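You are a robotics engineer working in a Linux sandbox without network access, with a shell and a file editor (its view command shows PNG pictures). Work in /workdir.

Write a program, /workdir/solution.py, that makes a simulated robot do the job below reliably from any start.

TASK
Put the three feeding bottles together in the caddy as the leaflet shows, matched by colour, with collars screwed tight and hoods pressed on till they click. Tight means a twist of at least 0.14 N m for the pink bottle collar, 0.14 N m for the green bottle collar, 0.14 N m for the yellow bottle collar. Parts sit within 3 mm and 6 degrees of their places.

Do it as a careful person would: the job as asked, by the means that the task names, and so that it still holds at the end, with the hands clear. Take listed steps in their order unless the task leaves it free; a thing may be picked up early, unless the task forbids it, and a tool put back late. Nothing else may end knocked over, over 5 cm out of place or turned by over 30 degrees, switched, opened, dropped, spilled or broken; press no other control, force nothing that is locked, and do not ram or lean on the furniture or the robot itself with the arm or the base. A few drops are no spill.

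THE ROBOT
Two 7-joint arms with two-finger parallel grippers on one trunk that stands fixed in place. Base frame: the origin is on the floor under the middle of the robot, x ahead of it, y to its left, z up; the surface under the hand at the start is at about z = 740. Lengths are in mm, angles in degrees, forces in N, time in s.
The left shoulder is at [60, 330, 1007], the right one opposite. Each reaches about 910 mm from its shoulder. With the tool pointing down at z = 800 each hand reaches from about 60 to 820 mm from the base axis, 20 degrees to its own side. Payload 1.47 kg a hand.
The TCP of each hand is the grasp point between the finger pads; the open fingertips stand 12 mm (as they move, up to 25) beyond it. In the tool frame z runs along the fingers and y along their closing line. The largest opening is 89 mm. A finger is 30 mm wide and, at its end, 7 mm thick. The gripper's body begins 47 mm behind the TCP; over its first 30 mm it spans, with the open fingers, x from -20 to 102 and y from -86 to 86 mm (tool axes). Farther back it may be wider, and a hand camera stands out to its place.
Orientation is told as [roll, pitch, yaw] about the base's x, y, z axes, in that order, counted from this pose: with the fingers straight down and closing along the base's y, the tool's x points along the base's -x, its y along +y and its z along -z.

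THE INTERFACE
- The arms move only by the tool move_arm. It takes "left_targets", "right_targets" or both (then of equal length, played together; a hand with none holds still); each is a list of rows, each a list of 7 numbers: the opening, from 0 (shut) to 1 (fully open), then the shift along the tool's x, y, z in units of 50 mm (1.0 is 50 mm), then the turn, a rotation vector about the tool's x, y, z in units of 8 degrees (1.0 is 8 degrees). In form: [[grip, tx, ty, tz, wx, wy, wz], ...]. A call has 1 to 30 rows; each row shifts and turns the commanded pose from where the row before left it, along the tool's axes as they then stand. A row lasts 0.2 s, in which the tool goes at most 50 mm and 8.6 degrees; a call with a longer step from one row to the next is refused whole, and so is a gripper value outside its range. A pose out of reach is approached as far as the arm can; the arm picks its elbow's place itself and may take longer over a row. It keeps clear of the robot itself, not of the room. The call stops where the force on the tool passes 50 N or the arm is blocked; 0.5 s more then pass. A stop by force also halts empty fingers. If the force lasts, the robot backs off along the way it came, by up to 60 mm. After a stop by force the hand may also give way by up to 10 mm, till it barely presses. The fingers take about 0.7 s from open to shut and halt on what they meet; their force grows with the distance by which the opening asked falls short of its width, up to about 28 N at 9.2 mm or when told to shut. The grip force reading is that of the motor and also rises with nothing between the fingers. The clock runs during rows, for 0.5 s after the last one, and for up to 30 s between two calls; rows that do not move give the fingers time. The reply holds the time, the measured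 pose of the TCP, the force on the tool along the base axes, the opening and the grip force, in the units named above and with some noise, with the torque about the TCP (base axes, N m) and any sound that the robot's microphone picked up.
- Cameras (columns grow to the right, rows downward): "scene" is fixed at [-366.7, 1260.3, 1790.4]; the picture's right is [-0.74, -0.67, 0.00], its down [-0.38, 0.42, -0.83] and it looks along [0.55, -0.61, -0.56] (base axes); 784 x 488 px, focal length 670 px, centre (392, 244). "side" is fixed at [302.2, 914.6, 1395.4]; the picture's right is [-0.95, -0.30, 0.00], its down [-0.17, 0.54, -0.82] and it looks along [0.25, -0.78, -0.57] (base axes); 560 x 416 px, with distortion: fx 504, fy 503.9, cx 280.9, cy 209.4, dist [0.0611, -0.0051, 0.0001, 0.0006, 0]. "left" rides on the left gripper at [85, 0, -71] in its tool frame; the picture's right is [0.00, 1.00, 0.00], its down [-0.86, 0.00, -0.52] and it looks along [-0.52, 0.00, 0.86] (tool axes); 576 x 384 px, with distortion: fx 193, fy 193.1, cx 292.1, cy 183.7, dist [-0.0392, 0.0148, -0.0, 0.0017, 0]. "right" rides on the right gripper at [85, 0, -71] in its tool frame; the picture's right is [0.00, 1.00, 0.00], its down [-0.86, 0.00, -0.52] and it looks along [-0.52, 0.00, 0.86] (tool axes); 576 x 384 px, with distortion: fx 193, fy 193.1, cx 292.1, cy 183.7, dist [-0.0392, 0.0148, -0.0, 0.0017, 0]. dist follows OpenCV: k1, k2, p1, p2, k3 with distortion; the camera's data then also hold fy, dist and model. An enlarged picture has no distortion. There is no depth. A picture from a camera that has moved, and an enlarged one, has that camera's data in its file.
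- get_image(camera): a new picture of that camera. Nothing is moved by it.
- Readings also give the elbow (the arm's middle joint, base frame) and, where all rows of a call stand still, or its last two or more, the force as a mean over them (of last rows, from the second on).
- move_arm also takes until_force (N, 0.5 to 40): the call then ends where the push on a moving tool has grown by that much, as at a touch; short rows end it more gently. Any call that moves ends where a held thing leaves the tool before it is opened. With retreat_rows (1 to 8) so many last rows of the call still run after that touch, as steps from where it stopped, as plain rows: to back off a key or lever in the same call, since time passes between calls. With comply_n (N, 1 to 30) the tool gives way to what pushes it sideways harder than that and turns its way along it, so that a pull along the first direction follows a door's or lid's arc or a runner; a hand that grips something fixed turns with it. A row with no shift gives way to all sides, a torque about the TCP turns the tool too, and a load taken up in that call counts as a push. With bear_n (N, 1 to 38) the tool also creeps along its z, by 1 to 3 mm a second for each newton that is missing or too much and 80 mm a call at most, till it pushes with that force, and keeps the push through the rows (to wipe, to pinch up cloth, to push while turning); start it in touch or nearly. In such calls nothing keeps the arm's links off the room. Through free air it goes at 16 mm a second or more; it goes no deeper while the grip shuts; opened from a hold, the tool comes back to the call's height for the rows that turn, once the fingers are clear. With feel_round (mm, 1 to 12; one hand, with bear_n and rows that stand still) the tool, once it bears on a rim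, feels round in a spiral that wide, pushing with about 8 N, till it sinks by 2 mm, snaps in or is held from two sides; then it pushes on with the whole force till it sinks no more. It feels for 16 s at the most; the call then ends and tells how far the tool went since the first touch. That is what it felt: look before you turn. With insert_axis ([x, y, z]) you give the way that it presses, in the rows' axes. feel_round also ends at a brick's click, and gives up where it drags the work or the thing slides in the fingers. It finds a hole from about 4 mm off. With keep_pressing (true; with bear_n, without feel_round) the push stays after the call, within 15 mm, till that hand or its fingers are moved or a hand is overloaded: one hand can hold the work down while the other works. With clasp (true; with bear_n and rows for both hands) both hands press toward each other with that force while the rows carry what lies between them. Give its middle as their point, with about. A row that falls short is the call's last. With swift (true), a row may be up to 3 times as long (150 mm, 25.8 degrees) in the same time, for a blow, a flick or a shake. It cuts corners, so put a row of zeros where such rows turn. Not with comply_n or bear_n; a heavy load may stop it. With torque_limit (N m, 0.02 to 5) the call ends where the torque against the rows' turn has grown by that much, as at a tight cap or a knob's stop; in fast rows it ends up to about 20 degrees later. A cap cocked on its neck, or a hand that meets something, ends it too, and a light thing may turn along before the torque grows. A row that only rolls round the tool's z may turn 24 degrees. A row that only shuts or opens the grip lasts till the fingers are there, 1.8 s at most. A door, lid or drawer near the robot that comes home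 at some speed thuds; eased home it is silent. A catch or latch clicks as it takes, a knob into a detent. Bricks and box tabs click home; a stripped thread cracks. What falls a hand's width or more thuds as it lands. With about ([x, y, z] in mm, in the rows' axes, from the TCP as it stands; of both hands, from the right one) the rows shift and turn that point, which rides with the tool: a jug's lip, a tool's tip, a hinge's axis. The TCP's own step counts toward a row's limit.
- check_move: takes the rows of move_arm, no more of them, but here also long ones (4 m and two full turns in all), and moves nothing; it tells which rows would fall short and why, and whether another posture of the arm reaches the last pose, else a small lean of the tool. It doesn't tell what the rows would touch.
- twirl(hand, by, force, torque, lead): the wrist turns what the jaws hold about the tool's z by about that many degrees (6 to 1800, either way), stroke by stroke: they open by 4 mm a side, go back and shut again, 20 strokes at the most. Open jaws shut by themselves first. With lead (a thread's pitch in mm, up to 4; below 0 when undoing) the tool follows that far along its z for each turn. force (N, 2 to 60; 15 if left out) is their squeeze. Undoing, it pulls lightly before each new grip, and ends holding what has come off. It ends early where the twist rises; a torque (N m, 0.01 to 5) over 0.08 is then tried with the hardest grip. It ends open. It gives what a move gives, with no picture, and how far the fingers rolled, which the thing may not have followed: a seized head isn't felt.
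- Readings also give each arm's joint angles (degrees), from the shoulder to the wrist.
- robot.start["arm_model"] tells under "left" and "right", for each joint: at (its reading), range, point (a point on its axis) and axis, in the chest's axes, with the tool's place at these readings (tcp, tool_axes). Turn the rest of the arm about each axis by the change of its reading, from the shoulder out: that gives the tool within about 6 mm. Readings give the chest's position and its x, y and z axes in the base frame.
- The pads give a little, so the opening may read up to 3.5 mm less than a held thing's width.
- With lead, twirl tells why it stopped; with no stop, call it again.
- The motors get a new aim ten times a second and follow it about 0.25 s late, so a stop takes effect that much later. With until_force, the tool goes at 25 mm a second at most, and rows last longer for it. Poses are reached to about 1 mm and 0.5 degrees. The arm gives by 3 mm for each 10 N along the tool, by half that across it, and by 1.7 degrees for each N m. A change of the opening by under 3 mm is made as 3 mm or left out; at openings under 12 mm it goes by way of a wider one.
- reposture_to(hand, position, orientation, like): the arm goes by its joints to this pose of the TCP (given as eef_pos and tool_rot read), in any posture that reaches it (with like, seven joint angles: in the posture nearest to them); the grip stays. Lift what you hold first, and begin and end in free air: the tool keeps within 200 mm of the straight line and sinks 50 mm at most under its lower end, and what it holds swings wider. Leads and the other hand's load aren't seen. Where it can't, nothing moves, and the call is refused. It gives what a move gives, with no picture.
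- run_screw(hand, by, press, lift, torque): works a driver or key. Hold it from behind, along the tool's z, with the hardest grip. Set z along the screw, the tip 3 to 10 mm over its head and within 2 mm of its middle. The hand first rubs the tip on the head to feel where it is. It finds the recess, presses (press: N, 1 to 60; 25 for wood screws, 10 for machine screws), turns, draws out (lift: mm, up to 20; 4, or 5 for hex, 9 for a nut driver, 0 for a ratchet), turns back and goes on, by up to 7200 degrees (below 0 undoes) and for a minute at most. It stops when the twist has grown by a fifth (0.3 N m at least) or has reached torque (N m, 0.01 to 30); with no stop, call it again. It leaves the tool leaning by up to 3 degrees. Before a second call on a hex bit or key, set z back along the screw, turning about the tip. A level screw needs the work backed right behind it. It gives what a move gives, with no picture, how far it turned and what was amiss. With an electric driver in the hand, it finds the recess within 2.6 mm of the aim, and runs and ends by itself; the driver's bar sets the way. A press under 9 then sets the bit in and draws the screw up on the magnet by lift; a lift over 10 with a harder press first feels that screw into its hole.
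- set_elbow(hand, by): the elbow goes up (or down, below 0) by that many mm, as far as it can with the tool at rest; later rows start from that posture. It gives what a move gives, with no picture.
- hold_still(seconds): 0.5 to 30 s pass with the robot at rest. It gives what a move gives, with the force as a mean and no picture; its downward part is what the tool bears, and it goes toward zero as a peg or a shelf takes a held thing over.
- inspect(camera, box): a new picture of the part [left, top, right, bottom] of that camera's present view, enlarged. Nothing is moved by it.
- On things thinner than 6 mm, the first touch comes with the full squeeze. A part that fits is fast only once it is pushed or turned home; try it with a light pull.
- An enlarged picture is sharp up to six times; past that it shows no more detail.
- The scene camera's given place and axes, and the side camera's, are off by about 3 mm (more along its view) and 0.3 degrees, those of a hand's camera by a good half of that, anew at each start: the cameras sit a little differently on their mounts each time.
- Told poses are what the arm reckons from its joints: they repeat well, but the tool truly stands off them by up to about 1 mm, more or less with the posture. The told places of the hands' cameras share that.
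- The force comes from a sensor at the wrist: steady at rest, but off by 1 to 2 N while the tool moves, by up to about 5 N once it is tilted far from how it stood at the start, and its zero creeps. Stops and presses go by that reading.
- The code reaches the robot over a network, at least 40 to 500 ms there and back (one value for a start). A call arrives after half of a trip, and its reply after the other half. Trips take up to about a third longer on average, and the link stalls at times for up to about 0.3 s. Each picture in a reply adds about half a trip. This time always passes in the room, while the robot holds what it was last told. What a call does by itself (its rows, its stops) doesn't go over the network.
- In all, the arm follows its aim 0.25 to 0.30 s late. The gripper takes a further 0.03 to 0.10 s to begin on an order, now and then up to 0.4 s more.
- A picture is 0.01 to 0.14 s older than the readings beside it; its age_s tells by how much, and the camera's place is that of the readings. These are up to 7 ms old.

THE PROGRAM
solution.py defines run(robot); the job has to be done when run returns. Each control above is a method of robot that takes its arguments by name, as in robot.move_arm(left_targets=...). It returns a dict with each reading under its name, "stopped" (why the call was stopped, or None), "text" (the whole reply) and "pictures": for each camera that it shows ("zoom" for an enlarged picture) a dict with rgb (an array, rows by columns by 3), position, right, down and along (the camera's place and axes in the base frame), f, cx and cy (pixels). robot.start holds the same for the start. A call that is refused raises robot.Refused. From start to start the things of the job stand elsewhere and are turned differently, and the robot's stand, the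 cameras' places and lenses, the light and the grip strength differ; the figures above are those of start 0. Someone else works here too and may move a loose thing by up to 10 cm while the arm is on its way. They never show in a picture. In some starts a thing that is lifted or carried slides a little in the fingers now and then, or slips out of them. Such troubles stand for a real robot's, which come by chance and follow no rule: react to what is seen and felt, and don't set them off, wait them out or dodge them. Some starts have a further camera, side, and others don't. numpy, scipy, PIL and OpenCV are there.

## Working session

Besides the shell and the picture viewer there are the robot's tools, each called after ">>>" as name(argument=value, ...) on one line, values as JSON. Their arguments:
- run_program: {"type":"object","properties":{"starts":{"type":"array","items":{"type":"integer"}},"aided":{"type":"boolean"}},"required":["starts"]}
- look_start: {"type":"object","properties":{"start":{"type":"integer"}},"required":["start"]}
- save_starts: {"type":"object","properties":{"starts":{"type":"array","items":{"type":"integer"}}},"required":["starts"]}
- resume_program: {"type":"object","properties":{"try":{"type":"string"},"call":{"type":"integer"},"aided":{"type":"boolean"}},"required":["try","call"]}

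Start 0 reads:
time: 0.0
left_eef_pos: [500.9, 405.3, 1059.6]
left_tool_rot: [0.1, 0.0, 0.0]
left_force: [0.0, 0.0, 0.0]
left_moment: [0.0, 0.0, 0.0]
left_opening: 88.8
left_grasp_force: 0.1
left_joint angles: [-63.9, -10.2, 49.7, 108.6, 7.9, 78.1, 163.8]
left_elbow: [88.0, 296.0, 1301.1]
right_eef_pos: [452.4, -97.6, 1002.4]
right_tool_rot: [0.0, 0.0, 0.0]
right_force: [0.0, 0.0, 0.0]
right_moment: [0.0, 0.0, 0.0]
right_opening: 88.8
right_grasp_force: 0.1
right_joint angles: [30.4, -3.8, 0.2, 115.3, 0.0, 68.5, -149.3]
right_elbow: [88.0, -312.8, 1303.1]
chest position: [0.1, -0.0, 1007.1]
chest axes: [[1.0, 0.0, 0.0], [0.0, 1.0, 0.0], [0.0, 0.0, 1.0]]
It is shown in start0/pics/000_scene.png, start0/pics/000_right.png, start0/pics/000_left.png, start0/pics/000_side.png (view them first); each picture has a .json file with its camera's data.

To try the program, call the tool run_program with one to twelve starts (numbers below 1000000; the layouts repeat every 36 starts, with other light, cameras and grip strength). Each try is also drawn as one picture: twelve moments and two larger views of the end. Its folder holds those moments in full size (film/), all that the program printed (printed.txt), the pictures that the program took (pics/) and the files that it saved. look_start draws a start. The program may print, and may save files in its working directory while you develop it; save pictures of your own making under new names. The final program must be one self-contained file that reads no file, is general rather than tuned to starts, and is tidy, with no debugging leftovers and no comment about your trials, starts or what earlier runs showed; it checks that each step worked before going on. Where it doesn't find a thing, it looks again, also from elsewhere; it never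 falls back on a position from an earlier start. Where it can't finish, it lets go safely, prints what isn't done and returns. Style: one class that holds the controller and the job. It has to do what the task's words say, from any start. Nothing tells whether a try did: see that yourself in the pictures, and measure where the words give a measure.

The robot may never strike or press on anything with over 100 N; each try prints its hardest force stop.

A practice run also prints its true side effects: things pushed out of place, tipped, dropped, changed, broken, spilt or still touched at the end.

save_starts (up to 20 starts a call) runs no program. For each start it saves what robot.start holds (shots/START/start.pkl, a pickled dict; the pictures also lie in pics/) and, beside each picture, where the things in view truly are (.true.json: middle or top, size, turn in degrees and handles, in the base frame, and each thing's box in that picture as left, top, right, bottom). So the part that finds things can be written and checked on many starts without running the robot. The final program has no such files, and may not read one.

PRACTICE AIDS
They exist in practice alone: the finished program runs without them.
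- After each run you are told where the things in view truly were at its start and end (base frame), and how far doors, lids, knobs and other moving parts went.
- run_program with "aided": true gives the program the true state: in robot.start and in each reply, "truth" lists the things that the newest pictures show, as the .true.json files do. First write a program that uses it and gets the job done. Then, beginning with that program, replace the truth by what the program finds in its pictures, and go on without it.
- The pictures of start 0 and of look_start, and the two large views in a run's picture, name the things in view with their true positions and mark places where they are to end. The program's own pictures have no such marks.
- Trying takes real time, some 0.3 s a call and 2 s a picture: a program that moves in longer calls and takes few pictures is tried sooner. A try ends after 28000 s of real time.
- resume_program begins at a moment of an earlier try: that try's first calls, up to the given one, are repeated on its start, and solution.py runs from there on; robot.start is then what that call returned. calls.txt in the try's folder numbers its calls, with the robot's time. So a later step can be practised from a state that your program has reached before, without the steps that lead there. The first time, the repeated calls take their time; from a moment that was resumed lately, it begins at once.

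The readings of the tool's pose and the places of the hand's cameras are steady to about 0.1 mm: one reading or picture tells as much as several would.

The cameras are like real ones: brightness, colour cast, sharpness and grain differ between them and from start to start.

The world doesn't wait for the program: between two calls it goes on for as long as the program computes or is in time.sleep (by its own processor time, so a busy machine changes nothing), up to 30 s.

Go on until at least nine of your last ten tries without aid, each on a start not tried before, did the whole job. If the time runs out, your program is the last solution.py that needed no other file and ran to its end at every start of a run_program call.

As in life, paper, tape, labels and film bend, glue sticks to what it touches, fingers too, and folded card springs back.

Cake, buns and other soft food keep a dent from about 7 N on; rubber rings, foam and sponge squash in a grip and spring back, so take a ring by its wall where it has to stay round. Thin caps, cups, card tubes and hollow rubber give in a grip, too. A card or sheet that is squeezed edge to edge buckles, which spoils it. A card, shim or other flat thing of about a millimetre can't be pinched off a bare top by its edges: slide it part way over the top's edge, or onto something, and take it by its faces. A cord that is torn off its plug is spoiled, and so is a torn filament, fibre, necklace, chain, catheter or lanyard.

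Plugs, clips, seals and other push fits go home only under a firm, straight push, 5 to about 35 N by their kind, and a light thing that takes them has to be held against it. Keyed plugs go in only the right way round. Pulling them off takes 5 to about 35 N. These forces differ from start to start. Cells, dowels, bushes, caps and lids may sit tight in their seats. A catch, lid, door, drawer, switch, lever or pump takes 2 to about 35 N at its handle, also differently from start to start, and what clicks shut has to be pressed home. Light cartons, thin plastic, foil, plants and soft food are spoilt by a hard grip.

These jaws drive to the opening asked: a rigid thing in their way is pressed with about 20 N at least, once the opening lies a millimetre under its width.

```bash
cd /workdir; ls -laR . | head -50; for f in start0/pics/*.json; do echo $f; cat $f; echo; done; nproc; free -g; python3 -c "import cv2, numpy, scipy; print(cv2.__version__, numpy.__version__, scipy.__version__)"
```

```text
.:
total 16
drwxr-xr-x  4 agent agent 4096 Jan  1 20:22 .
drwxr-xr-x 22 root  root  4096 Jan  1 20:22 ..
drwxr-xr-x  2 agent agent 4096 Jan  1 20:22 pics
drwxr-xr-x  3 agent agent 4096 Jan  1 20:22 start0

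./pics:
total 8
drwxr-xr-x 2 agent agent 4096 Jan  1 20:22 .
drwxr-xr-x 4 agent agent 4096 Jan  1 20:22 ..

./start0:
total 12
drwxr-xr-x 3 agent agent 4096 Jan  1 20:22 .
drwxr-xr-x 4 agent agent 4096 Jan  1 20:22 ..
drwxr-xr-x 2 agent agent 4096 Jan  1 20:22 pics

./start0/pics:
total 1496
drwxr-xr-x 2 agent agent   4096 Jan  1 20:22 .
drwxr-xr-x 3 agent agent   4096 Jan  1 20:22 ..
-rw-r--r-- 1 agent agent    269 Jan  1  1970 000_left.json
-rw-r--r-- 1 agent agent 330371 Jan  1  1970 000_left.png
-rw-r--r-- 1 agent agent    271 Jan  1  1970 000_right.json
-rw-r--r-- 1 agent agent 270375 Jan  1  1970 000_right.png
-rw-r--r-- 1 agent agent    198 Jan  1  1970 000_scene.json
-rw-r--r-- 1 agent agent 565333 Jan  1  1970 000_scene.png
-rw-r--r-- 1 agent agent    274 Jan  1  1970 000_side.json
-rw-r--r-- 1 agent agent 331149 Jan  1  1970 000_side.png
start0/pics/000_left.json
{"position": [416.5, 405.5, 1130.1], "right": [0.001, 1.0, -0.0001], "down": [0.8555, -0.0008, 0.5178], "along": [0.5178, -0.0007, -0.8555], "f": 193.0, "cx": 292.1, "cy": 183.7, "fy": 193.1, "dist": [-0.0392, 0.0148, -0.0, 0.0017, 0], "model": "radial", "age_s": 0.03}
start0/pics/000_right.json
{"position": [366.7, -97.6, 1072.6], "right": [0.0016, 1.0, -0.0016], "down": [0.8562, -0.0005, 0.5167], "along": [0.5167, -0.0022, -0.8562], "f": 193.0, "cx": 292.1, "cy": 183.7, "fy": 193.1, "dist": [-0.0392, 0.0148, -0.0, 0.0017, 0], "model": "radial", "age_s": 0.021}
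start0/pics/000_scene.json
{"position": [-366.7, 1260.3, 1790.4], "right": [-0.7422, -0.6702, 0.0], "down": [-0.3758, 0.4162, -0.828], "along": [0.5549, -0.6145, -0.5607], "f": 670.4, "cx": 392.0, "cy": 244.0, "age_s": 0.065}
start0/pics/000_side.json
{"position": [302.2, 914.6, 1395.4], "right": [-0.9534, -0.3017, 0.0], "down": [-0.1722, 0.5443, -0.821], "along": [0.2477, -0.7828, -0.5709], "f": 504.0, "cx": 280.9, "cy": 209.4, "fy": 503.9, "dist": [0.0611, -0.0051, 0.0001, 0.0006, 0], "model": "radial", "age_s": 0.069}
2
               total        used        free      shared  buff/cache   available
Mem:               3           0           3           0           0           3
Swap:              0           0           0
4.12.0 2.3.5 1.16.1
```

View /workdir/start0/pics/000_scene.png

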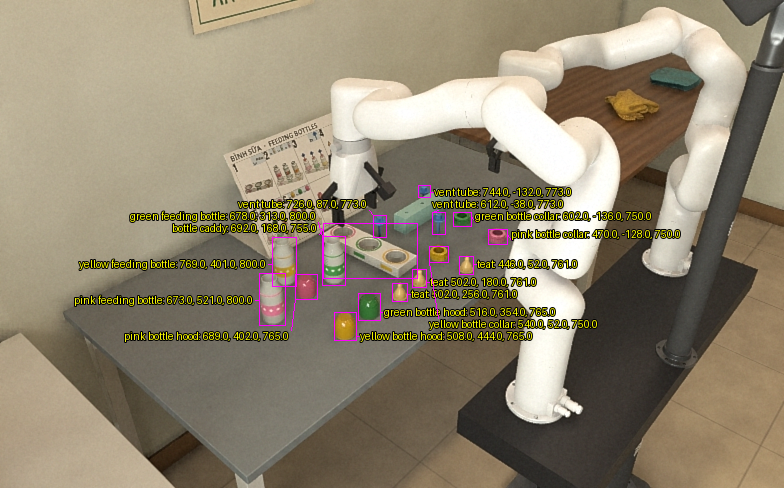

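View /workdir/start0/pics/000_right.png

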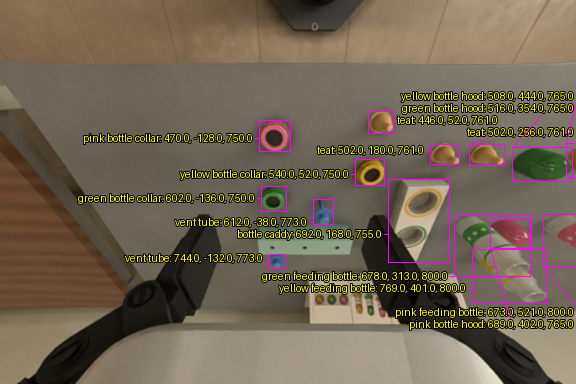

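View /workdir/start0/pics/000_left.png

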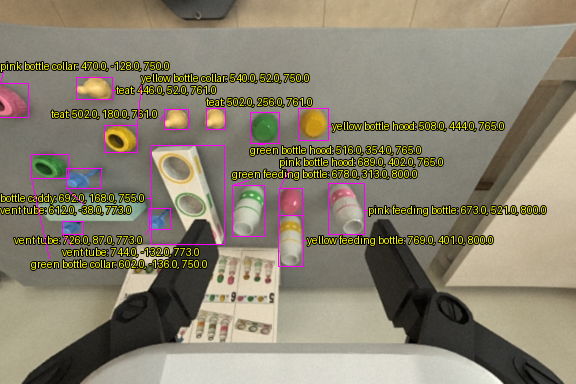

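View /workdir/start0/pics/000_side.png

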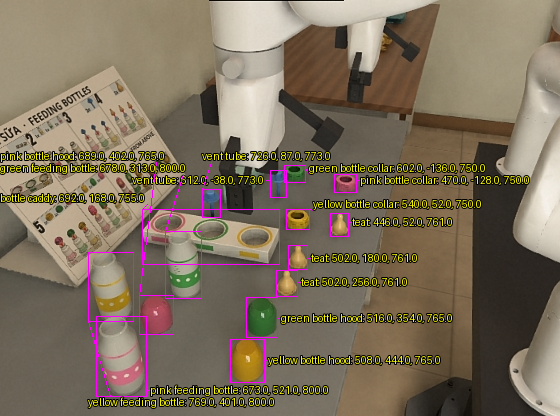

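>>> save_starts(starts=[0,1,2,3,4,5,6,7,8,9,10,11,12,13,14,15,16,17,18,19])

```text
shots/0: start.pkl, pics/000_scene.true.json, pics/000_right.true.json, pics/000_left.true.json, pics/000_side.true.json
shots/1: start.pkl, pics/000_scene.true.json, pics/000_right.true.json, pics/000_left.true.json, pics/000_side.true.json
shots/2: start.pkl, pics/000_scene.true.json, pics/000_right.true.json, pics/000_left.true.json, pics/000_side.true.json
shots/3: start.pkl, pics/000_scene.true.json, pics/000_right.true.json, pics/000_left.true.json, pics/000_side.true.json
shots/4: start.pkl, pics/000_scene.true.json, pics/000_right.true.json, pics/000_left.true.json, pics/000_side.true.json
shots/5: start.pkl, pics/000_scene.true.json, pics/000_right.true.json, pics/000_left.true.json, pics/000_side.true.json
shots/6: start.pkl, pics/000_scene.true.json, pics/000_right.true.json, pics/000_left.true.json, pics/000_side.true.json
shots/7: start.pkl, pics/000_scene.true.json, pics/000_right.true.json, pics/000_left.true.json, pics/000_side.true.json
shots/8: start.pkl, pics/000_scene.true.json, pics/000_right.true.json, pics/000_left.true.json, pics/000_side.true.json
shots/9: start.pkl, pics/000_scene.true.json, pics/000_right.true.json, pics/000_left.true.json, pics/000_side.true.json
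shots/10: start.pkl, pics/000_scene.true.json, pics/000_right.true.json, pics/000_left.true.json, pics/000_side.true.json
shots/11: start.pkl, pics/000_scene.true.json, pics/000_right.true.json, pics/000_left.true.json, pics/000_side.true.json
shots/12: start.pkl, pics/000_scene.true.json, pics/000_right.true.json, pics/000_left.true.json, pics/000_side.true.json
shots/13: start.pkl, pics/000_scene.true.json, pics/000_right.true.json, pics/000_left.true.json, pics/000_side.true.json
shots/14: start.pkl, pics/000_scene.true.json, pics/000_right.true.json, pics/000_left.true.json, pics/000_side.true.json
shots/15: start.pkl, pics/000_scene.true.json, pics/000_right.true.json, pics/000_left.true.json, pics/000_side.true.json
shots/16: start.pkl, pics/000_scene.true.json, pics/000_right.true.json, pics/000_left.true.json, pics/000_side.true.json
shots/17: start.pkl, pics/000_scene.true.json, pics/000_right.true.json, pics/000_left.true.json, pics/000_side.true.json
shots/18: start.pkl, pics/000_scene.true.json, pics/000_right.true.json, pics/000_left.true.json, pics/000_side.true.json
shots/19: start.pkl, pics/000_scene.true.json, pics/000_right.true.json, pics/000_left.true.json, pics/000_side.true.json
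```

```bash
cd /workdir; ls -R shots/0; cat shots/0/pics/000_scene.true.json; echo; python3 -c "
import pickle
d=pickle.load(open('shots/0/start.pkl','rb'))
for k,v in d.items():
    if k=='pictures':
        for c,p in v.items(): print(c,{a:(b.shape if a=='rgb' else b) for a,b in p.items()})
    else: print(k,repr(v))
"
```

```text
shots/0:
pics
start.pkl

shots/0/pics:
000_left.json
000_left.png
000_left.true.json
000_right.json
000_right.png
000_right.true.json
000_scene.json
000_scene.png
000_scene.true.json
000_side.json
000_side.png
000_side.true.json
{"time_s": 0.0, "things": [{"name": "bottle caddy", "centre": [692.0, 168.0, 755.0], "size": [270.0, 80.0, 30.0], "yaw": -177.0, "tilt": 0, "foot_top_z": [740.0, 770.0], "box": [323, 223, 417, 278]}, {"name": "pink feeding bottle", "centre": [673.0, 521.0, 800.0], "size": [54.0, 54.0, 121.0], "yaw": 25.0, "tilt": 0, "foot_top_z": [740.0, 861.0], "box": [259, 273, 285, 325]}, {"name": "vent tube", "centre": [612.0, -38.0, 773.0], "size": [38.0, 38.0, 66.0], "yaw": 176.0, "tilt": 0, "foot_top_z": [740.0, 807.0], "box": [432, 212, 445, 234]}, {"name": "teat", "centre": [502.0, 256.0, 761.0], "size": [38.0, 38.0, 42.0], "yaw": 155.0, "tilt": 0, "foot_top_z": [740.0, 782.0], "box": [392, 283, 407, 301]}, {"name": "green feeding bottle", "centre": [678.0, 313.0, 800.0], "size": [54.0, 54.0, 121.0], "yaw": -85.0, "tilt": 0, "foot_top_z": [740.0, 861.0], "box": [322, 236, 345, 285]}, {"name": "vent tube", "centre": [726.0, 87.0, 773.0], "size": [38.0, 38.0, 66.0], "yaw": 180.0, "tilt": 0, "foot_top_z": [740.0, 807.0], "box": [373, 215, 386, 237]}, {"name": "teat", "centre": [502.0, 180.0, 761.0], "size": [38.0, 38.0, 42.0], "yaw": 146.0, "tilt": 0, "foot_top_z": [740.0, 782.0], "box": [412, 269, 426, 287]}, {"name": "yellow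 feeding bottle", "centre": [769.0, 401.0, 800.0], "size": [54.0, 54.0, 121.0], "yaw": -167.0, "tilt": 0, "foot_top_z": [740.0, 861.0], "box": [272, 237, 296, 286]}, {"name": "vent tube", "centre": [744.0, -132.0, 773.0], "size": [38.0, 38.0, 66.0], "yaw": -15.0, "tilt": 0, "foot_top_z": [740.0, 807.0], "box": [418, 185, 430, 197]}, {"name": "teat", "centre": [446.0, 52.0, 761.0], "size": [38.0, 38.0, 42.0], "yaw": -29.0, "tilt": 0, "foot_top_z": [740.0, 782.0], "box": [459, 256, 473, 274]}, {"name": "pink bottle collar", "centre": [470.0, -128.0, 750.0], "size": [51.0, 51.0, 20.0], "yaw": 127.0, "tilt": 0, "foot_top_z": [740.0, 760.0], "box": [488, 229, 507, 244]}, {"name": "pink bottle hood", "centre": [689.0, 402.0, 765.0], "size": [52.0, 52.0, 50.0], "yaw": -165.0, "tilt": 0, "foot_top_z": [740.0, 790.0], "box": [295, 274, 317, 299]}, {"name": "green bottle collar", "centre": [602.0, -136.0, 750.0], "size": [51.0, 51.0, 20.0], "yaw": 17.0, "tilt": 0, "foot_top_z": [740.0, 760.0], "box": [453, 212, 471, 226]}, {"name": "green bottle hood", "centre": [516.0, 354.0, 765.0], "size": [52.0, 52.0, 50.0], "yaw": -83.0, "tilt": 0, "foot_top_z": [740.0, 790.0], "box": [358, 293, 380, 320]}, {"name": "yellow bottle collar", "centre": [540.0, 52.0, 750.0], "size": [51.0, 51.0, 20.0], "yaw": -108.0, "tilt": 0, "foot_top_z": [740.0, 760.0], "box": [429, 246, 448, 262]}, {"name": "yellow bottle hood", "centre": [508.0, 444.0, 765.0], "size": [52.0, 52.0, 50.0], "yaw": -26.0, "tilt": 0, "foot_top_z": [740.0, 790.0], "box": [334, 312, 356, 340]}]}
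stopped None
text 'time: 0.0\nleft_eef_pos: [500.9, 405.3, 1059.6]\nleft_tool_rot: [0.1, 0.0, 0.0]\nleft_force: [0.0, 0.0, 0.0]\nleft_moment: [0.0, 0.0, 0.0]\nleft_opening: 88.8\nleft_grasp_force: 0.1\nleft_joint angles: [-63.9, -10.2, 49.7, 108.6, 7.9, 78.1, 163.8]\nleft_elbow: [88.0, 296.0, 1301.1]\nright_eef_pos: [452.4, -97.6, 1002.4]\nright_tool_rot: [0.0, 0.0, 0.0]\nright_force: [0.0, 0.0, 0.0]\nright_moment: [0.0, 0.0, 0.0]\nright_opening: 88.8\nright_grasp_force: 0.1\nright_joint angles: [30.4, -3.8, 0.2, 115.3, 0.0, 68.5, -149.3]\nright_elbow: [88.0, -312.8, 1303.1]\nchest position: [0.1, -0.0, 1007.1]\nchest axes: [[1.0, 0.0, 0.0], [0.0, 1.0, 0.0], [0.0, 0.0, 1.0]]'
time 0.0
left_eef_pos [500.9, 405.3, 1059.6]
left_tool_rot [0.1, 0.0, 0.0]
left_force [0.0, 0.0, 0.0]
left_moment [0.0, 0.0, 0.0]
left_opening 88.8
left_grasp_force 0.1
left_joint angles [-63.9, -10.2, 49.7, 108.6, 7.9, 78.1, 163.8]
left_elbow [88.0, 296.0, 1301.1]
right_eef_pos [452.4, -97.6, 1002.4]
right_tool_rot [0.0, 0.0, 0.0]
right_force [0.0, 0.0, 0.0]
right_moment [0.0, 0.0, 0.0]
right_opening 88.8
right_grasp_force 0.1
right_joint angles [30.4, -3.8, 0.2, 115.3, 0.0, 68.5, -149.3]
right_elbow [88.0, -312.8, 1303.1]
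chest position [0.1, -0.0, 1007.1]
chest axes [[1.0, 0.0, 0.0], [0.0, 1.0, 0.0], [0.0, 0.0, 1.0]]
scene {'position': array([-366.7, 1260.3, 1790.4]), 'right': array([-0.7422, -0.6702,  0.    ]), 'down': array([-0.3758,  0.4162, -0.828 ]), 'along': array([ 0.5549, -0.6145, -0.5607]), 'f': 670.4, 'cx': 392.0, 'cy': 244.0, 'age_s': 0.065, 'rgb': (488, 784, 3)}
right {'position': array([ 366.7,  -97.6, 1072.6]), 'right': array([ 0.0016,  1.    , -0.0016]), 'down': array([ 8.562e-01, -5.000e-04,  5.167e-01]), 'along': array([ 0.5167, -0.0022, -0.8562]), 'f': 193.0, 'cx': 292.1, 'cy': 183.7, 'fy': 193.1, 'dist': array([-0.0392,  0.0148, -0.    ,  0.0017,  0.    ]), 'model': 'radial', 'age_s': 0.021, 'rgb': (384, 576, 3)}
left {'position': array([ 416.5,  405.5, 1130.1]), 'right': array([ 1.e-03,  1.e+00, -1.e-04]), 'down': array([ 8.555e-01, -8.000e-04,  5.178e-01]), 'along': array([ 5.178e-01, -7.000e-04, -8.555e-01]), 'f': 193.0, 'cx': 292.1, 'cy': 183.7, 'fy': 193.1, 'dist': array([-0.0392,  0.0148, -0.    ,  0.0017,  0.    ]), 'model': 'radial', 'age_s': 0.03, 'rgb': (384, 576, 3)}
side {'position': array([ 302.2,  914.6, 1395.4]), 'right': array([-0.9534, -0.3017,  0.    ]), 'down': array([-0.1722,  0.5443, -0.821 ]), 'along': array([ 0.2477, -0.7828, -0.5709]), 'f': 504.0, 'cx': 280.9, 'cy': 209.4, 'fy': 503.9, 'dist': array([ 0.0611, -0.0051,  0.0001,  0.0006,  0.    ]), 'model': 'radial', 'age_s': 0.069, 'rgb': (416, 560, 3)}
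arm_model {'left': {'at': [-63.87, -10.18, 49.71, 108.56, 7.86, 78.12, 163.76], 'range': [[-175.0, 175.0], [-116.0, 118.0], [-175.0, 175.0], [-3.0, 181.0], [-175.0, 175.0], [-95.0, 178.0], [-175.0, 175.0]], 'point': [[60.0, 330.0, 0.0], [60.0, 330.0, 0.0], [37.2, 283.5, 288.4], [87.9, 295.9, 294.4], [427.8, 383.8, 299.3], [427.8, 383.8, 299.3], [500.8, 405.2, 202.4]], 'axis': [[0.0, 0.0, -1.0], [-0.8978, 0.4403, 0.0], [0.0778, 0.1587, -0.9843], [-0.25, 0.9588, 0.1348], [-0.9397, -0.2739, 0.205], [-0.2796, 0.9601, 0.001], [-0.0006, -0.0012, 1.0]], 'slides': [False, False, False, False, False, False, False], 'tcp': [500.9, 405.4, 52.6], 'tool_axes': [[-1.0, 0.0, -0.0006], [0.0, 1.0, 0.0012], [0.0006, 0.0012, -1.0]]}, 'right': {'at': [30.43, -3.77, 0.21, 115.27, 0.01, 68.54, -149.34], 'range': [[-175.0, 175.0], [-116.0, 118.0], [-175.0, 175.0], [-3.0, 181.0], [-175.0, 175.0], [-95.0, 178.0], [-175.0, 175.0]], 'point': [[60.0, -330.0, 0.0], [60.0, -330.0, 0.0], [43.4, -339.7, 292.4], [88.5, -313.1, 295.8], [387.1, -136.2, 242.4], [387.1, -136.2, 242.4], [452.4, -97.5, 145.3]], 'axis': [[0.0, 0.0, 1.0], [-0.5065, 0.8622, 0.0], [-0.0566, -0.0333, 0.9978], [-0.5096, 0.8604, -0.0002], [0.8006, 0.474, -0.3666], [-0.5095, 0.8604, -0.0001], [-0.0006, -0.0005, -1.0]], 'slides': [False, False, False, False, False, False, False], 'tcp': [452.4, -97.6, -4.5], 'tool_axes': [[-1.0, 0.0004, 0.0006], [0.0004, 1.0, -0.0005], [-0.0006, -0.0005, -1.0]]}}
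```

>>> save_starts(starts=[20,21,22,23,24,25,26,27,28,29,30,31,32,33,34,35])

```text
shots/20: start.pkl, pics/000_scene.true.json, pics/000_right.true.json, pics/000_left.true.json, pics/000_side.true.json
shots/21: start.pkl, pics/000_scene.true.json, pics/000_right.true.json, pics/000_left.true.json, pics/000_side.true.json
shots/22: start.pkl, pics/000_scene.true.json, pics/000_right.true.json, pics/000_left.true.json, pics/000_side.true.json
shots/23: start.pkl, pics/000_scene.true.json, pics/000_right.true.json, pics/000_left.true.json, pics/000_side.true.json
shots/24: start.pkl, pics/000_scene.true.json, pics/000_right.true.json, pics/000_left.true.json, pics/000_side.true.json
shots/25: start.pkl, pics/000_scene.true.json, pics/000_right.true.json, pics/000_left.true.json, pics/000_side.true.json
shots/26: start.pkl, pics/000_scene.true.json, pics/000_right.true.json, pics/000_left.true.json, pics/000_side.true.json
shots/27: start.pkl, pics/000_scene.true.json, pics/000_right.true.json, pics/000_left.true.json, pics/000_side.true.json
shots/28: start.pkl, pics/000_scene.true.json, pics/000_right.true.json, pics/000_left.true.json, pics/000_side.true.json
shots/29: start.pkl, pics/000_scene.true.json, pics/000_right.true.json, pics/000_left.true.json, pics/000_side.true.json
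shots/30: start.pkl, pics/000_scene.true.json, pics/000_right.true.json, pics/000_left.true.json, pics/000_side.true.json
shots/31: start.pkl, pics/000_scene.true.json, pics/000_right.true.json, pics/000_left.true.json, pics/000_side.true.json
shots/32: start.pkl, pics/000_scene.true.json, pics/000_right.true.json, pics/000_left.true.json, pics/000_side.true.json
shots/33: start.pkl, pics/000_scene.true.json, pics/000_right.true.json, pics/000_left.true.json, pics/000_side.true.json
shots/34: start.pkl, pics/000_scene.true.json, pics/000_right.true.json, pics/000_left.true.json, pics/000_side.true.json
shots/35: start.pkl, pics/000_scene.true.json, pics/000_right.true.json, pics/000_left.true.json, pics/000_side.true.json
```

```bash
cd /workdir; mkdir -p dev tmp; cat > dev/common.py <<'E'
import pickle, json, glob, numpy as np, cv2
def load(s): return pickle.load(open(f'/workdir/shots/{s}/start.pkl','rb'))
def truth(s):
    out=[]
    for f in glob.glob(f'/workdir/shots/{s}/pics/*.true.json'):
        for t in json.load(open(f))['things']:
            if not any(o['name']==t['name'] and o['centre']==t['centre'] for o in out): out.append(t)
    return out
def save(p,im): cv2.imwrite(p,cv2.cvtColor(im,cv2.COLOR_RGB2BGR))
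E
cd dev; python3 -c "
from common import *
import collections
for s in range(36):
    d=load(s); T=truth(s)
    print(s,list(d['pictures']),d['left_eef_pos'],d['left_tool_rot'],d['right_eef_pos'],d['right_tool_rot'],d['chest position'],len(T))
    c=[t for t in T if 'caddy' in t['name']][0]
    print('    caddy',c['centre'],c['size'],c['yaw'], {t['name'].split()[-1]:t['size'] for t in T if 'caddy' not in t['name']})
names=collections.Counter(t['name'] for s in range(36) for t in truth(s)); print(names)
for k in range(3):
    ims=[cv2.resize(load(s)['pictures']['scene']['rgb'],(588,366),interpolation=cv2.INTER_AREA) for s in range(k*12,k*12+12)]
    save(f'../tmp/scenes{k}.png',np.vstack([np.hstack(ims[i*3:i*3+3]) for i in range(4)]))
"
```

```text
0 ['scene', 'right', 'left', 'side'] [500.9, 405.3, 1059.6] [0.1, 0.0, 0.0] [452.4, -97.6, 1002.4] [0.0, 0.0, 0.0] [0.1, -0.0, 1007.1] 16
    caddy [692.0, 168.0, 755.0] [270.0, 80.0, 30.0] -177.0 {'bottle': [54.0, 54.0, 121.0], 'tube': [38.0, 38.0, 66.0], 'teat': [38.0, 38.0, 42.0], 'collar': [51.0, 51.0, 20.0], 'hood': [52.0, 52.0, 50.0]}
1 ['scene', 'right', 'left', 'side'] [434.7, 158.3, 1069.7] [0.1, 0.0, -0.1] [416.6, -200.6, 1075.7] [-0.1, -0.1, 0.1] [0.2, 0.0, 1006.9] 16
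    caddy [579.0, 44.0, 755.0] [270.0, 80.0, 30.0] 96.0 {'bottle': [54.0, 54.0, 121.0], 'tube': [38.0, 38.0, 66.0], 'teat': [38.0, 38.0, 42.0], 'collar': [51.0, 51.0, 20.0], 'hood': [52.0, 52.0, 50.0]}
2 ['scene', 'right', 'left', 'side'] [436.5, 154.7, 1011.2] [0.0, -0.1, 0.0] [403.8, -225.9, 1049.9] [-0.1, 0.0, 0.0] [-0.0, 0.0, 1007.0] 16
    caddy [675.0, 61.0, 755.0] [270.0, 80.0, 30.0] 12.0 {'bottle': [54.0, 54.0, 121.0], 'tube': [38.0, 38.0, 66.0], 'teat': [38.0, 38.0, 42.0], 'collar': [51.0, 51.0, 20.0], 'hood': [52.0, 52.0, 50.0]}
3 ['scene', 'right', 'left', 'side'] [390.1, 33.4, 1093.4] [0.0, 0.0, 0.0] [468.0, -456.7, 1015.5] [0.0, 0.0, 0.0] [0.0, 0.0, 1007.1] 16
    caddy [601.0, 10.0, 755.0] [270.0, 80.0, 30.0] -95.0 {'bottle': [54.0, 54.0, 121.0], 'tube': [38.0, 38.0, 66.0], 'teat': [38.0, 38.0, 42.0], 'collar': [51.0, 51.0, 20.0], 'hood': [52.0, 52.0, 50.0]}
4 ['scene', 'right', 'left', 'side'] [400.0, 232.5, 1073.2] [0.0, -0.1, 0.0] [381.6, -89.0, 1080.7] [0.0, 0.0, 0.0] [0.1, -0.0, 1007.0] 16
    caddy [580.0, 100.0, 755.0] [270.0, 80.0, 30.0] -90.0 {'bottle': [54.0, 54.0, 121.0], 'tube': [38.0, 38.0, 66.0], 'teat': [38.0, 38.0, 42.0], 'collar': [51.0, 51.0, 20.0], 'hood': [52.0, 52.0, 50.0]}
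5 ['scene', 'right', 'left', 'side'] [371.3, 124.9, 1075.8] [0.0, 0.0, 0.0] [428.1, -176.3, 1025.9] [0.0, 0.0, 0.0] [-0.0, -0.2, 1006.9] 16
    caddy [614.0, 142.0, 755.0] [270.0, 80.0, 30.0] -92.0 {'bottle': [54.0, 54.0, 121.0], 'tube': [38.0, 38.0, 66.0], 'teat': [38.0, 38.0, 42.0], 'collar': [51.0, 51.0, 20.0], 'hood': [52.0, 52.0, 50.0]}
6 ['scene', 'right', 'left', 'side'] [353.1, 167.3, 1093.8] [0.1, 0.0, -0.1] [476.8, -232.2, 1004.3] [0.0, 0.0, -0.1] [0.0, -0.1, 1006.9] 16
    caddy [529.0, 120.0, 755.0] [270.0, 80.0, 30.0] -90.0 {'bottle': [54.0, 54.0, 121.0], 'tube': [38.0, 38.0, 66.0], 'teat': [38.0, 38.0, 42.0], 'collar': [51.0, 51.0, 20.0], 'hood': [52.0, 52.0, 50.0]}
7 ['scene', 'right', 'left', 'side'] [440.2, 142.4, 1059.9] [0.0, 0.0, 0.0] [413.0, -208.6, 1043.8] [-0.1, 0.0, -0.1] [-0.0, -0.0, 1007.1] 16
    caddy [452.0, 15.0, 755.0] [270.0, 80.0, 30.0] -87.0 {'bottle': [54.0, 54.0, 121.0], 'tube': [38.0, 38.0, 66.0], 'teat': [38.0, 38.0, 42.0], 'collar': [51.0, 51.0, 20.0], 'hood': [52.0, 52.0, 50.0]}
8 ['scene', 'right', 'left', 'side'] [381.4, 89.5, 1072.6] [0.0, 0.0, 0.0] [392.7, -244.6, 1046.1] [0.0, 0.0, 0.0] [0.1, -0.1, 1007.0] 16
    caddy [588.0, -13.0, 755.0] [270.0, 80.0, 30.0] 13.0 {'bottle': [54.0, 54.0, 121.0], 'tube': [38.0, 38.0, 66.0], 'teat': [38.0, 38.0, 42.0], 'collar': [51.0, 51.0, 20.0], 'hood': [52.0, 52.0, 50.0]}
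9 ['scene', 'right', 'left', 'side'] [607.0, 208.0, 984.7] [0.0, 0.0, 0.0] [492.5, -266.8, 1020.0] [0.0, -0.1, -0.3] [-0.0, -0.1, 1007.1] 16
    caddy [542.0, 72.0, 755.0] [270.0, 80.0, 30.0] -87.0 {'bottle': [54.0, 54.0, 121.0], 'tube': [38.0, 38.0, 66.0], 'teat': [38.0, 38.0, 42.0], 'collar': [51.0, 51.0, 20.0], 'hood': [52.0, 52.0, 50.0]}
10 ['scene', 'right', 'left', 'side'] [458.7, 58.9, 998.1] [0.0, 0.1, 0.0] [374.8, -270.4, 1093.9] [0.0, 0.0, 0.0] [0.1, 0.1, 1007.1] 16
    caddy [538.0, -37.0, 755.0] [270.0, 80.0, 30.0] -80.0 {'bottle': [54.0, 54.0, 121.0], 'tube': [38.0, 38.0, 66.0], 'teat': [38.0, 38.0, 42.0], 'collar': [51.0, 51.0, 20.0], 'hood': [52.0, 52.0, 50.0]}
11 ['scene', 'right', 'left', 'side'] [409.4, 216.1, 1038.3] [0.0, 0.0, 0.0] [455.7, -83.1, 1033.6] [0.0, 0.0, 0.0] [-0.0, 0.1, 1006.9] 16
    caddy [649.0, 166.0, 755.0] [270.0, 80.0, 30.0] 103.0 {'bottle': [54.0, 54.0, 121.0], 'tube': [38.0, 38.0, 66.0], 'teat': [38.0, 38.0, 42.0], 'collar': [51.0, 51.0, 20.0], 'hood': [52.0, 52.0, 50.0]}
12 ['scene', 'right', 'left', 'side'] [429.2, 172.9, 1011.1] [0.0, 0.0, 0.0] [529.0, -256.4, 999.3] [0.0, 0.0, 0.0] [-0.2, 0.1, 1007.0] 16
    caddy [480.0, 150.0, 755.0] [270.0, 80.0, 30.0] -90.0 {'bottle': [54.0, 54.0, 121.0], 'tube': [38.0, 38.0, 66.0], 'teat': [38.0, 38.0, 42.0], 'collar': [51.0, 51.0, 20.0], 'hood': [52.0, 52.0, 50.0]}
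13 ['scene', 'right', 'left', 'side'] [459.7, 175.0, 987.3] [0.0, 0.1, 0.0] [429.5, -173.1, 1049.9] [0.0, 0.0, -0.2] [0.1, -0.1, 1007.0] 16
    caddy [490.0, 78.0, 755.0] [270.0, 80.0, 30.0] -2.0 {'bottle': [54.0, 54.0, 121.0], 'tube': [38.0, 38.0, 66.0], 'teat': [38.0, 38.0, 42.0], 'collar': [51.0, 51.0, 20.0], 'hood': [52.0, 52.0, 50.0]}
14 ['scene', 'right', 'left', 'side'] [414.8, 204.0, 1076.8] [0.1, 0.0, -0.3] [436.8, -152.2, 1012.4] [0.0, 0.0, 0.0] [0.1, -0.0, 1006.9] 16
    caddy [446.0, 122.0, 755.0] [270.0, 80.0, 30.0] -75.0 {'bottle': [54.0, 54.0, 121.0], 'tube': [38.0, 38.0, 66.0], 'teat': [38.0, 38.0, 42.0], 'collar': [51.0, 51.0, 20.0], 'hood': [52.0, 52.0, 50.0]}
15 ['scene', 'right', 'left', 'side'] [542.2, 289.1, 1016.6] [0.0, -0.1, 0.0] [381.3, -85.3, 1081.4] [-0.1, 0.1, 0.1] [0.0, 0.1, 1007.1] 16
    caddy [536.0, 119.0, 755.0] [270.0, 80.0, 30.0] 94.0 {'bottle': [54.0, 54.0, 121.0], 'tube': [38.0, 38.0, 66.0], 'teat': [38.0, 38.0, 42.0], 'collar': [51.0, 51.0, 20.0], 'hood': [52.0, 52.0, 50.0]}
16 ['scene', 'right', 'left', 'side'] [407.8, 219.0, 1036.8] [0.0, 0.0, 0.0] [445.3, -126.3, 1014.0] [0.0, 0.0, 0.0] [-0.1, -0.0, 1007.1] 16
    caddy [538.0, 112.0, 755.0] [270.0, 80.0, 30.0] -93.0 {'bottle': [54.0, 54.0, 121.0], 'tube': [38.0, 38.0, 66.0], 'teat': [38.0, 38.0, 42.0], 'collar': [51.0, 51.0, 20.0], 'hood': [52.0, 52.0, 50.0]}
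17 ['scene', 'right', 'left', 'side'] [379.6, 99.3, 1084.8] [0.1, 0.0, 0.0] [391.5, -246.5, 1060.6] [0.0, 0.0, 0.0] [0.0, -0.0, 1007.0] 16
    caddy [559.0, 23.0, 755.0] [270.0, 80.0, 30.0] -92.0 {'bottle': [54.0, 54.0, 121.0], 'tube': [38.0, 38.0, 66.0], 'teat': [38.0, 38.0, 42.0], 'collar': [51.0, 51.0, 20.0], 'hood': [52.0, 52.0, 50.0]}
18 ['scene', 'right', 'left', 'side'] [462.4, 19.0, 1056.6] [0.0, 0.0, -0.1] [476.0, -380.0, 995.4] [0.1, 0.0, 0.0] [0.1, -0.0, 1006.8] 16
    caddy [518.0, -107.0, 755.0] [270.0, 80.0, 30.0] 21.0 {'bottle': [54.0, 54.0, 121.0], 'tube': [38.0, 38.0, 66.0], 'teat': [38.0, 38.0, 42.0], 'collar': [51.0, 51.0, 20.0], 'hood': [52.0, 52.0, 50.0]}
19 ['scene', 'right', 'left', 'side'] [462.3, 21.5, 1013.1] [0.0, 0.0, 0.0] [443.9, -317.3, 1032.7] [0.0, 0.0, -0.2] [0.1, -0.1, 1007.2] 16
    caddy [649.0, -14.0, 755.0] [270.0, 80.0, 30.0] 179.0 {'bottle': [54.0, 54.0, 121.0], 'tube': [38.0, 38.0, 66.0], 'teat': [38.0, 38.0, 42.0], 'collar': [51.0, 51.0, 20.0], 'hood': [52.0, 52.0, 50.0]}
20 ['scene', 'right', 'left', 'side'] [445.1, 123.6, 1006.2] [0.1, 0.1, -0.2] [427.2, -294.8, 1031.4] [-0.2, 0.1, 0.0] [0.0, 0.0, 1006.8] 16
    caddy [573.0, -11.0, 755.0] [270.0, 80.0, 30.0] -88.0 {'bottle': [54.0, 54.0, 121.0], 'tube': [38.0, 38.0, 66.0], 'teat': [38.0, 38.0, 42.0], 'collar': [51.0, 51.0, 20.0], 'hood': [52.0, 52.0, 50.0]}
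21 ['scene', 'right', 'left', 'side'] [369.9, 127.9, 1077.5] [0.0, 0.0, -0.1] [398.8, -234.8, 1083.8] [0.0, -0.1, 0.1] [-0.1, -0.3, 1007.0] 16
    caddy [525.0, 3.0, 755.0] [270.0, 80.0, 30.0] -91.0 {'bottle': [54.0, 54.0, 121.0], 'tube': [38.0, 38.0, 66.0], 'teat': [38.0, 38.0, 42.0], 'collar': [51.0, 51.0, 20.0], 'hood': [52.0, 52.0, 50.0]}
22 ['scene', 'right', 'left', 'side'] [438.7, 147.3, 1023.6] [0.0, 0.0, 0.0] [415.9, -203.3, 1041.5] [-0.1, 0.0, -0.1] [-0.1, 0.1, 1006.9] 16
    caddy [420.0, 74.0, 755.0] [270.0, 80.0, 30.0] -4.0 {'bottle': [54.0, 54.0, 121.0], 'tube': [38.0, 38.0, 66.0], 'teat': [38.0, 38.0, 42.0], 'collar': [51.0, 51.0, 20.0], 'hood': [52.0, 52.0, 50.0]}
23 ['scene', 'right', 'left', 'side'] [389.4, 39.9, 1093.8] [0.0, -0.1, -0.1] [423.1, -325.4, 1072.5] [0.0, 0.0, 0.0] [-0.1, 0.0, 1006.9] 16
    caddy [511.0, -1.0, 755.0] [270.0, 80.0, 30.0] -93.0 {'bottle': [54.0, 54.0, 121.0], 'tube': [38.0, 38.0, 66.0], 'teat': [38.0, 38.0, 42.0], 'collar': [51.0, 51.0, 20.0], 'hood': [52.0, 52.0, 50.0]}
24 ['scene', 'right', 'left', 'side'] [452.3, 100.6, 1023.2] [-0.1, 0.0, -0.1] [437.9, -244.1, 1012.3] [0.0, 0.0, -0.1] [0.1, 0.2, 1007.0] 16
    caddy [485.0, -73.0, 755.0] [270.0, 80.0, 30.0] -90.0 {'bottle': [54.0, 54.0, 121.0], 'tube': [38.0, 38.0, 66.0], 'teat': [38.0, 38.0, 42.0], 'collar': [51.0, 51.0, 20.0], 'hood': [52.0, 52.0, 50.0]}
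25 ['scene', 'right', 'left', 'side'] [380.7, 94.1, 1062.5] [0.0, -0.1, 0.0] [396.3, -238.9, 1053.6] [0.0, 0.0, 0.0] [0.1, -0.1, 1007.0] 16
    caddy [500.0, -26.0, 755.0] [270.0, 80.0, 30.0] -88.0 {'bottle': [54.0, 54.0, 121.0], 'tube': [38.0, 38.0, 66.0], 'teat': [38.0, 38.0, 42.0], 'collar': [51.0, 51.0, 20.0], 'hood': [52.0, 52.0, 50.0]}
26 ['scene', 'right', 'left', 'side'] [416.8, 201.9, 1048.6] [0.0, 0.0, 0.0] [440.5, -143.9, 1025.7] [0.1, 0.0, -0.1] [-0.0, -0.1, 1007.0] 16
    caddy [464.0, 87.0, 755.0] [270.0, 80.0, 30.0] 2.0 {'bottle': [54.0, 54.0, 121.0], 'tube': [38.0, 38.0, 66.0], 'teat': [38.0, 38.0, 42.0], 'collar': [51.0, 51.0, 20.0], 'hood': [52.0, 52.0, 50.0]}
27 ['scene', 'right', 'left', 'side'] [462.8, 16.0, 1030.3] [0.0, 0.0, 0.1] [446.8, -426.8, 1061.4] [0.0, 0.0, -0.1] [0.0, -0.0, 1006.9] 16
    caddy [684.0, -11.0, 755.0] [270.0, 80.0, 30.0] -91.0 {'bottle': [54.0, 54.0, 121.0], 'tube': [38.0, 38.0, 66.0], 'teat': [38.0, 38.0, 42.0], 'collar': [51.0, 51.0, 20.0], 'hood': [52.0, 52.0, 50.0]}
28 ['scene', 'right', 'left', 'side'] [406.6, 220.8, 1062.3] [0.1, 0.0, -0.2] [437.4, -149.4, 1043.0] [0.0, 0.1, 0.0] [-0.1, -0.0, 1007.0] 16
    caddy [659.0, 87.0, 755.0] [270.0, 80.0, 30.0] 86.0 {'bottle': [54.0, 54.0, 121.0], 'tube': [38.0, 38.0, 66.0], 'teat': [38.0, 38.0, 42.0], 'collar': [51.0, 51.0, 20.0], 'hood': [52.0, 52.0, 50.0]}
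29 ['scene', 'right', 'left', 'side'] [385.3, 69.3, 1073.4] [0.0, 0.0, 0.0] [444.4, -241.2, 1004.9] [0.0, 0.0, -0.1] [0.0, -0.0, 1007.0] 16
    caddy [565.0, 5.0, 755.0] [270.0, 80.0, 30.0] -2.0 {'bottle': [54.0, 54.0, 121.0], 'tube': [38.0, 38.0, 66.0], 'teat': [38.0, 38.0, 42.0], 'collar': [51.0, 51.0, 20.0], 'hood': [52.0, 52.0, 50.0]}
30 ['scene', 'right', 'left', 'side'] [478.3, 131.9, 1007.3] [0.0, 0.0, 0.0] [435.5, -304.0, 1010.5] [0.0, 0.0, 0.0] [0.0, -0.0, 1006.9] 16
    caddy [596.0, 26.0, 755.0] [270.0, 80.0, 30.0] -90.0 {'bottle': [54.0, 54.0, 121.0], 'tube': [38.0, 38.0, 66.0], 'teat': [38.0, 38.0, 42.0], 'collar': [51.0, 51.0, 20.0], 'hood': [52.0, 52.0, 50.0]}
31 ['scene', 'right', 'left', 'side'] [370.4, 125.3, 1087.6] [0.1, 0.1, 0.0] [434.1, -304.1, 1051.6] [0.0, 0.0, 0.0] [-0.1, 0.1, 1007.1] 16
    caddy [595.0, 106.0, 755.0] [270.0, 80.0, 30.0] -86.0 {'bottle': [54.0, 54.0, 121.0], 'tube': [38.0, 38.0, 66.0], 'teat': [38.0, 38.0, 42.0], 'collar': [51.0, 51.0, 20.0], 'hood': [52.0, 52.0, 50.0]}
32 ['scene', 'right', 'left', 'side'] [381.6, 86.9, 1073.6] [0.0, 0.1, 0.1] [404.3, -349.4, 1076.6] [0.0, 0.0, -0.1] [0.2, -0.2, 1006.9] 16
    caddy [504.0, -22.0, 755.0] [270.0, 80.0, 30.0] -98.0 {'bottle': [54.0, 54.0, 121.0], 'tube': [38.0, 38.0, 66.0], 'teat': [38.0, 38.0, 42.0], 'collar': [51.0, 51.0, 20.0], 'hood': [52.0, 52.0, 50.0]}
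33 ['scene', 'right', 'left', 'side'] [379.3, 97.1, 1066.2] [0.0, 0.0, -0.1] [382.2, -261.0, 1094.2] [0.0, -0.1, -0.1] [0.1, -0.1, 1006.9] 16
    caddy [560.0, -29.0, 755.0] [270.0, 80.0, 30.0] -97.0 {'bottle': [54.0, 54.0, 121.0], 'tube': [38.0, 38.0, 66.0], 'teat': [38.0, 38.0, 42.0], 'collar': [51.0, 51.0, 20.0], 'hood': [52.0, 52.0, 50.0]}
34 ['scene', 'right', 'left', 'side'] [451.8, 100.6, 1015.2] [0.0, -0.1, 0.0] [414.7, -339.8, 1037.3] [0.0, 0.0, 0.0] [0.0, -0.1, 1007.0] 16
    caddy [518.0, -6.0, 755.0] [270.0, 80.0, 30.0] 1.0 {'bottle': [54.0, 54.0, 121.0], 'tube': [38.0, 38.0, 66.0], 'teat': [38.0, 38.0, 42.0], 'collar': [51.0, 51.0, 20.0], 'hood': [52.0, 52.0, 50.0]}
35 ['scene', 'right', 'left', 'side'] [373.4, 273.2, 1077.5] [0.0, 0.0, 0.0] [441.8, -139.7, 1001.6] [0.0, -0.1, -0.1] [0.0, 0.1, 1007.2] 16
    caddy [500.0, 231.0, 755.0] [270.0, 80.0, 30.0] 5.0 {'bottle': [54.0, 54.0, 121.0], 'tube': [38.0, 38.0, 66.0], 'teat': [38.0, 38.0, 42.0], 'collar': [51.0, 51.0, 20.0], 'hood': [52.0, 52.0, 50.0]}
Counter({'vent tube': 108, 'teat': 108, 'bottle caddy': 36, 'pink feeding bottle': 36, 'green feeding bottle': 36, 'yellow feeding bottle': 36, 'pink bottle collar': 36, 'pink bottle hood': 36, 'green bottle collar': 36, 'green bottle hood': 36, 'yellow bottle collar': 36, 'yellow bottle hood': 36})
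```

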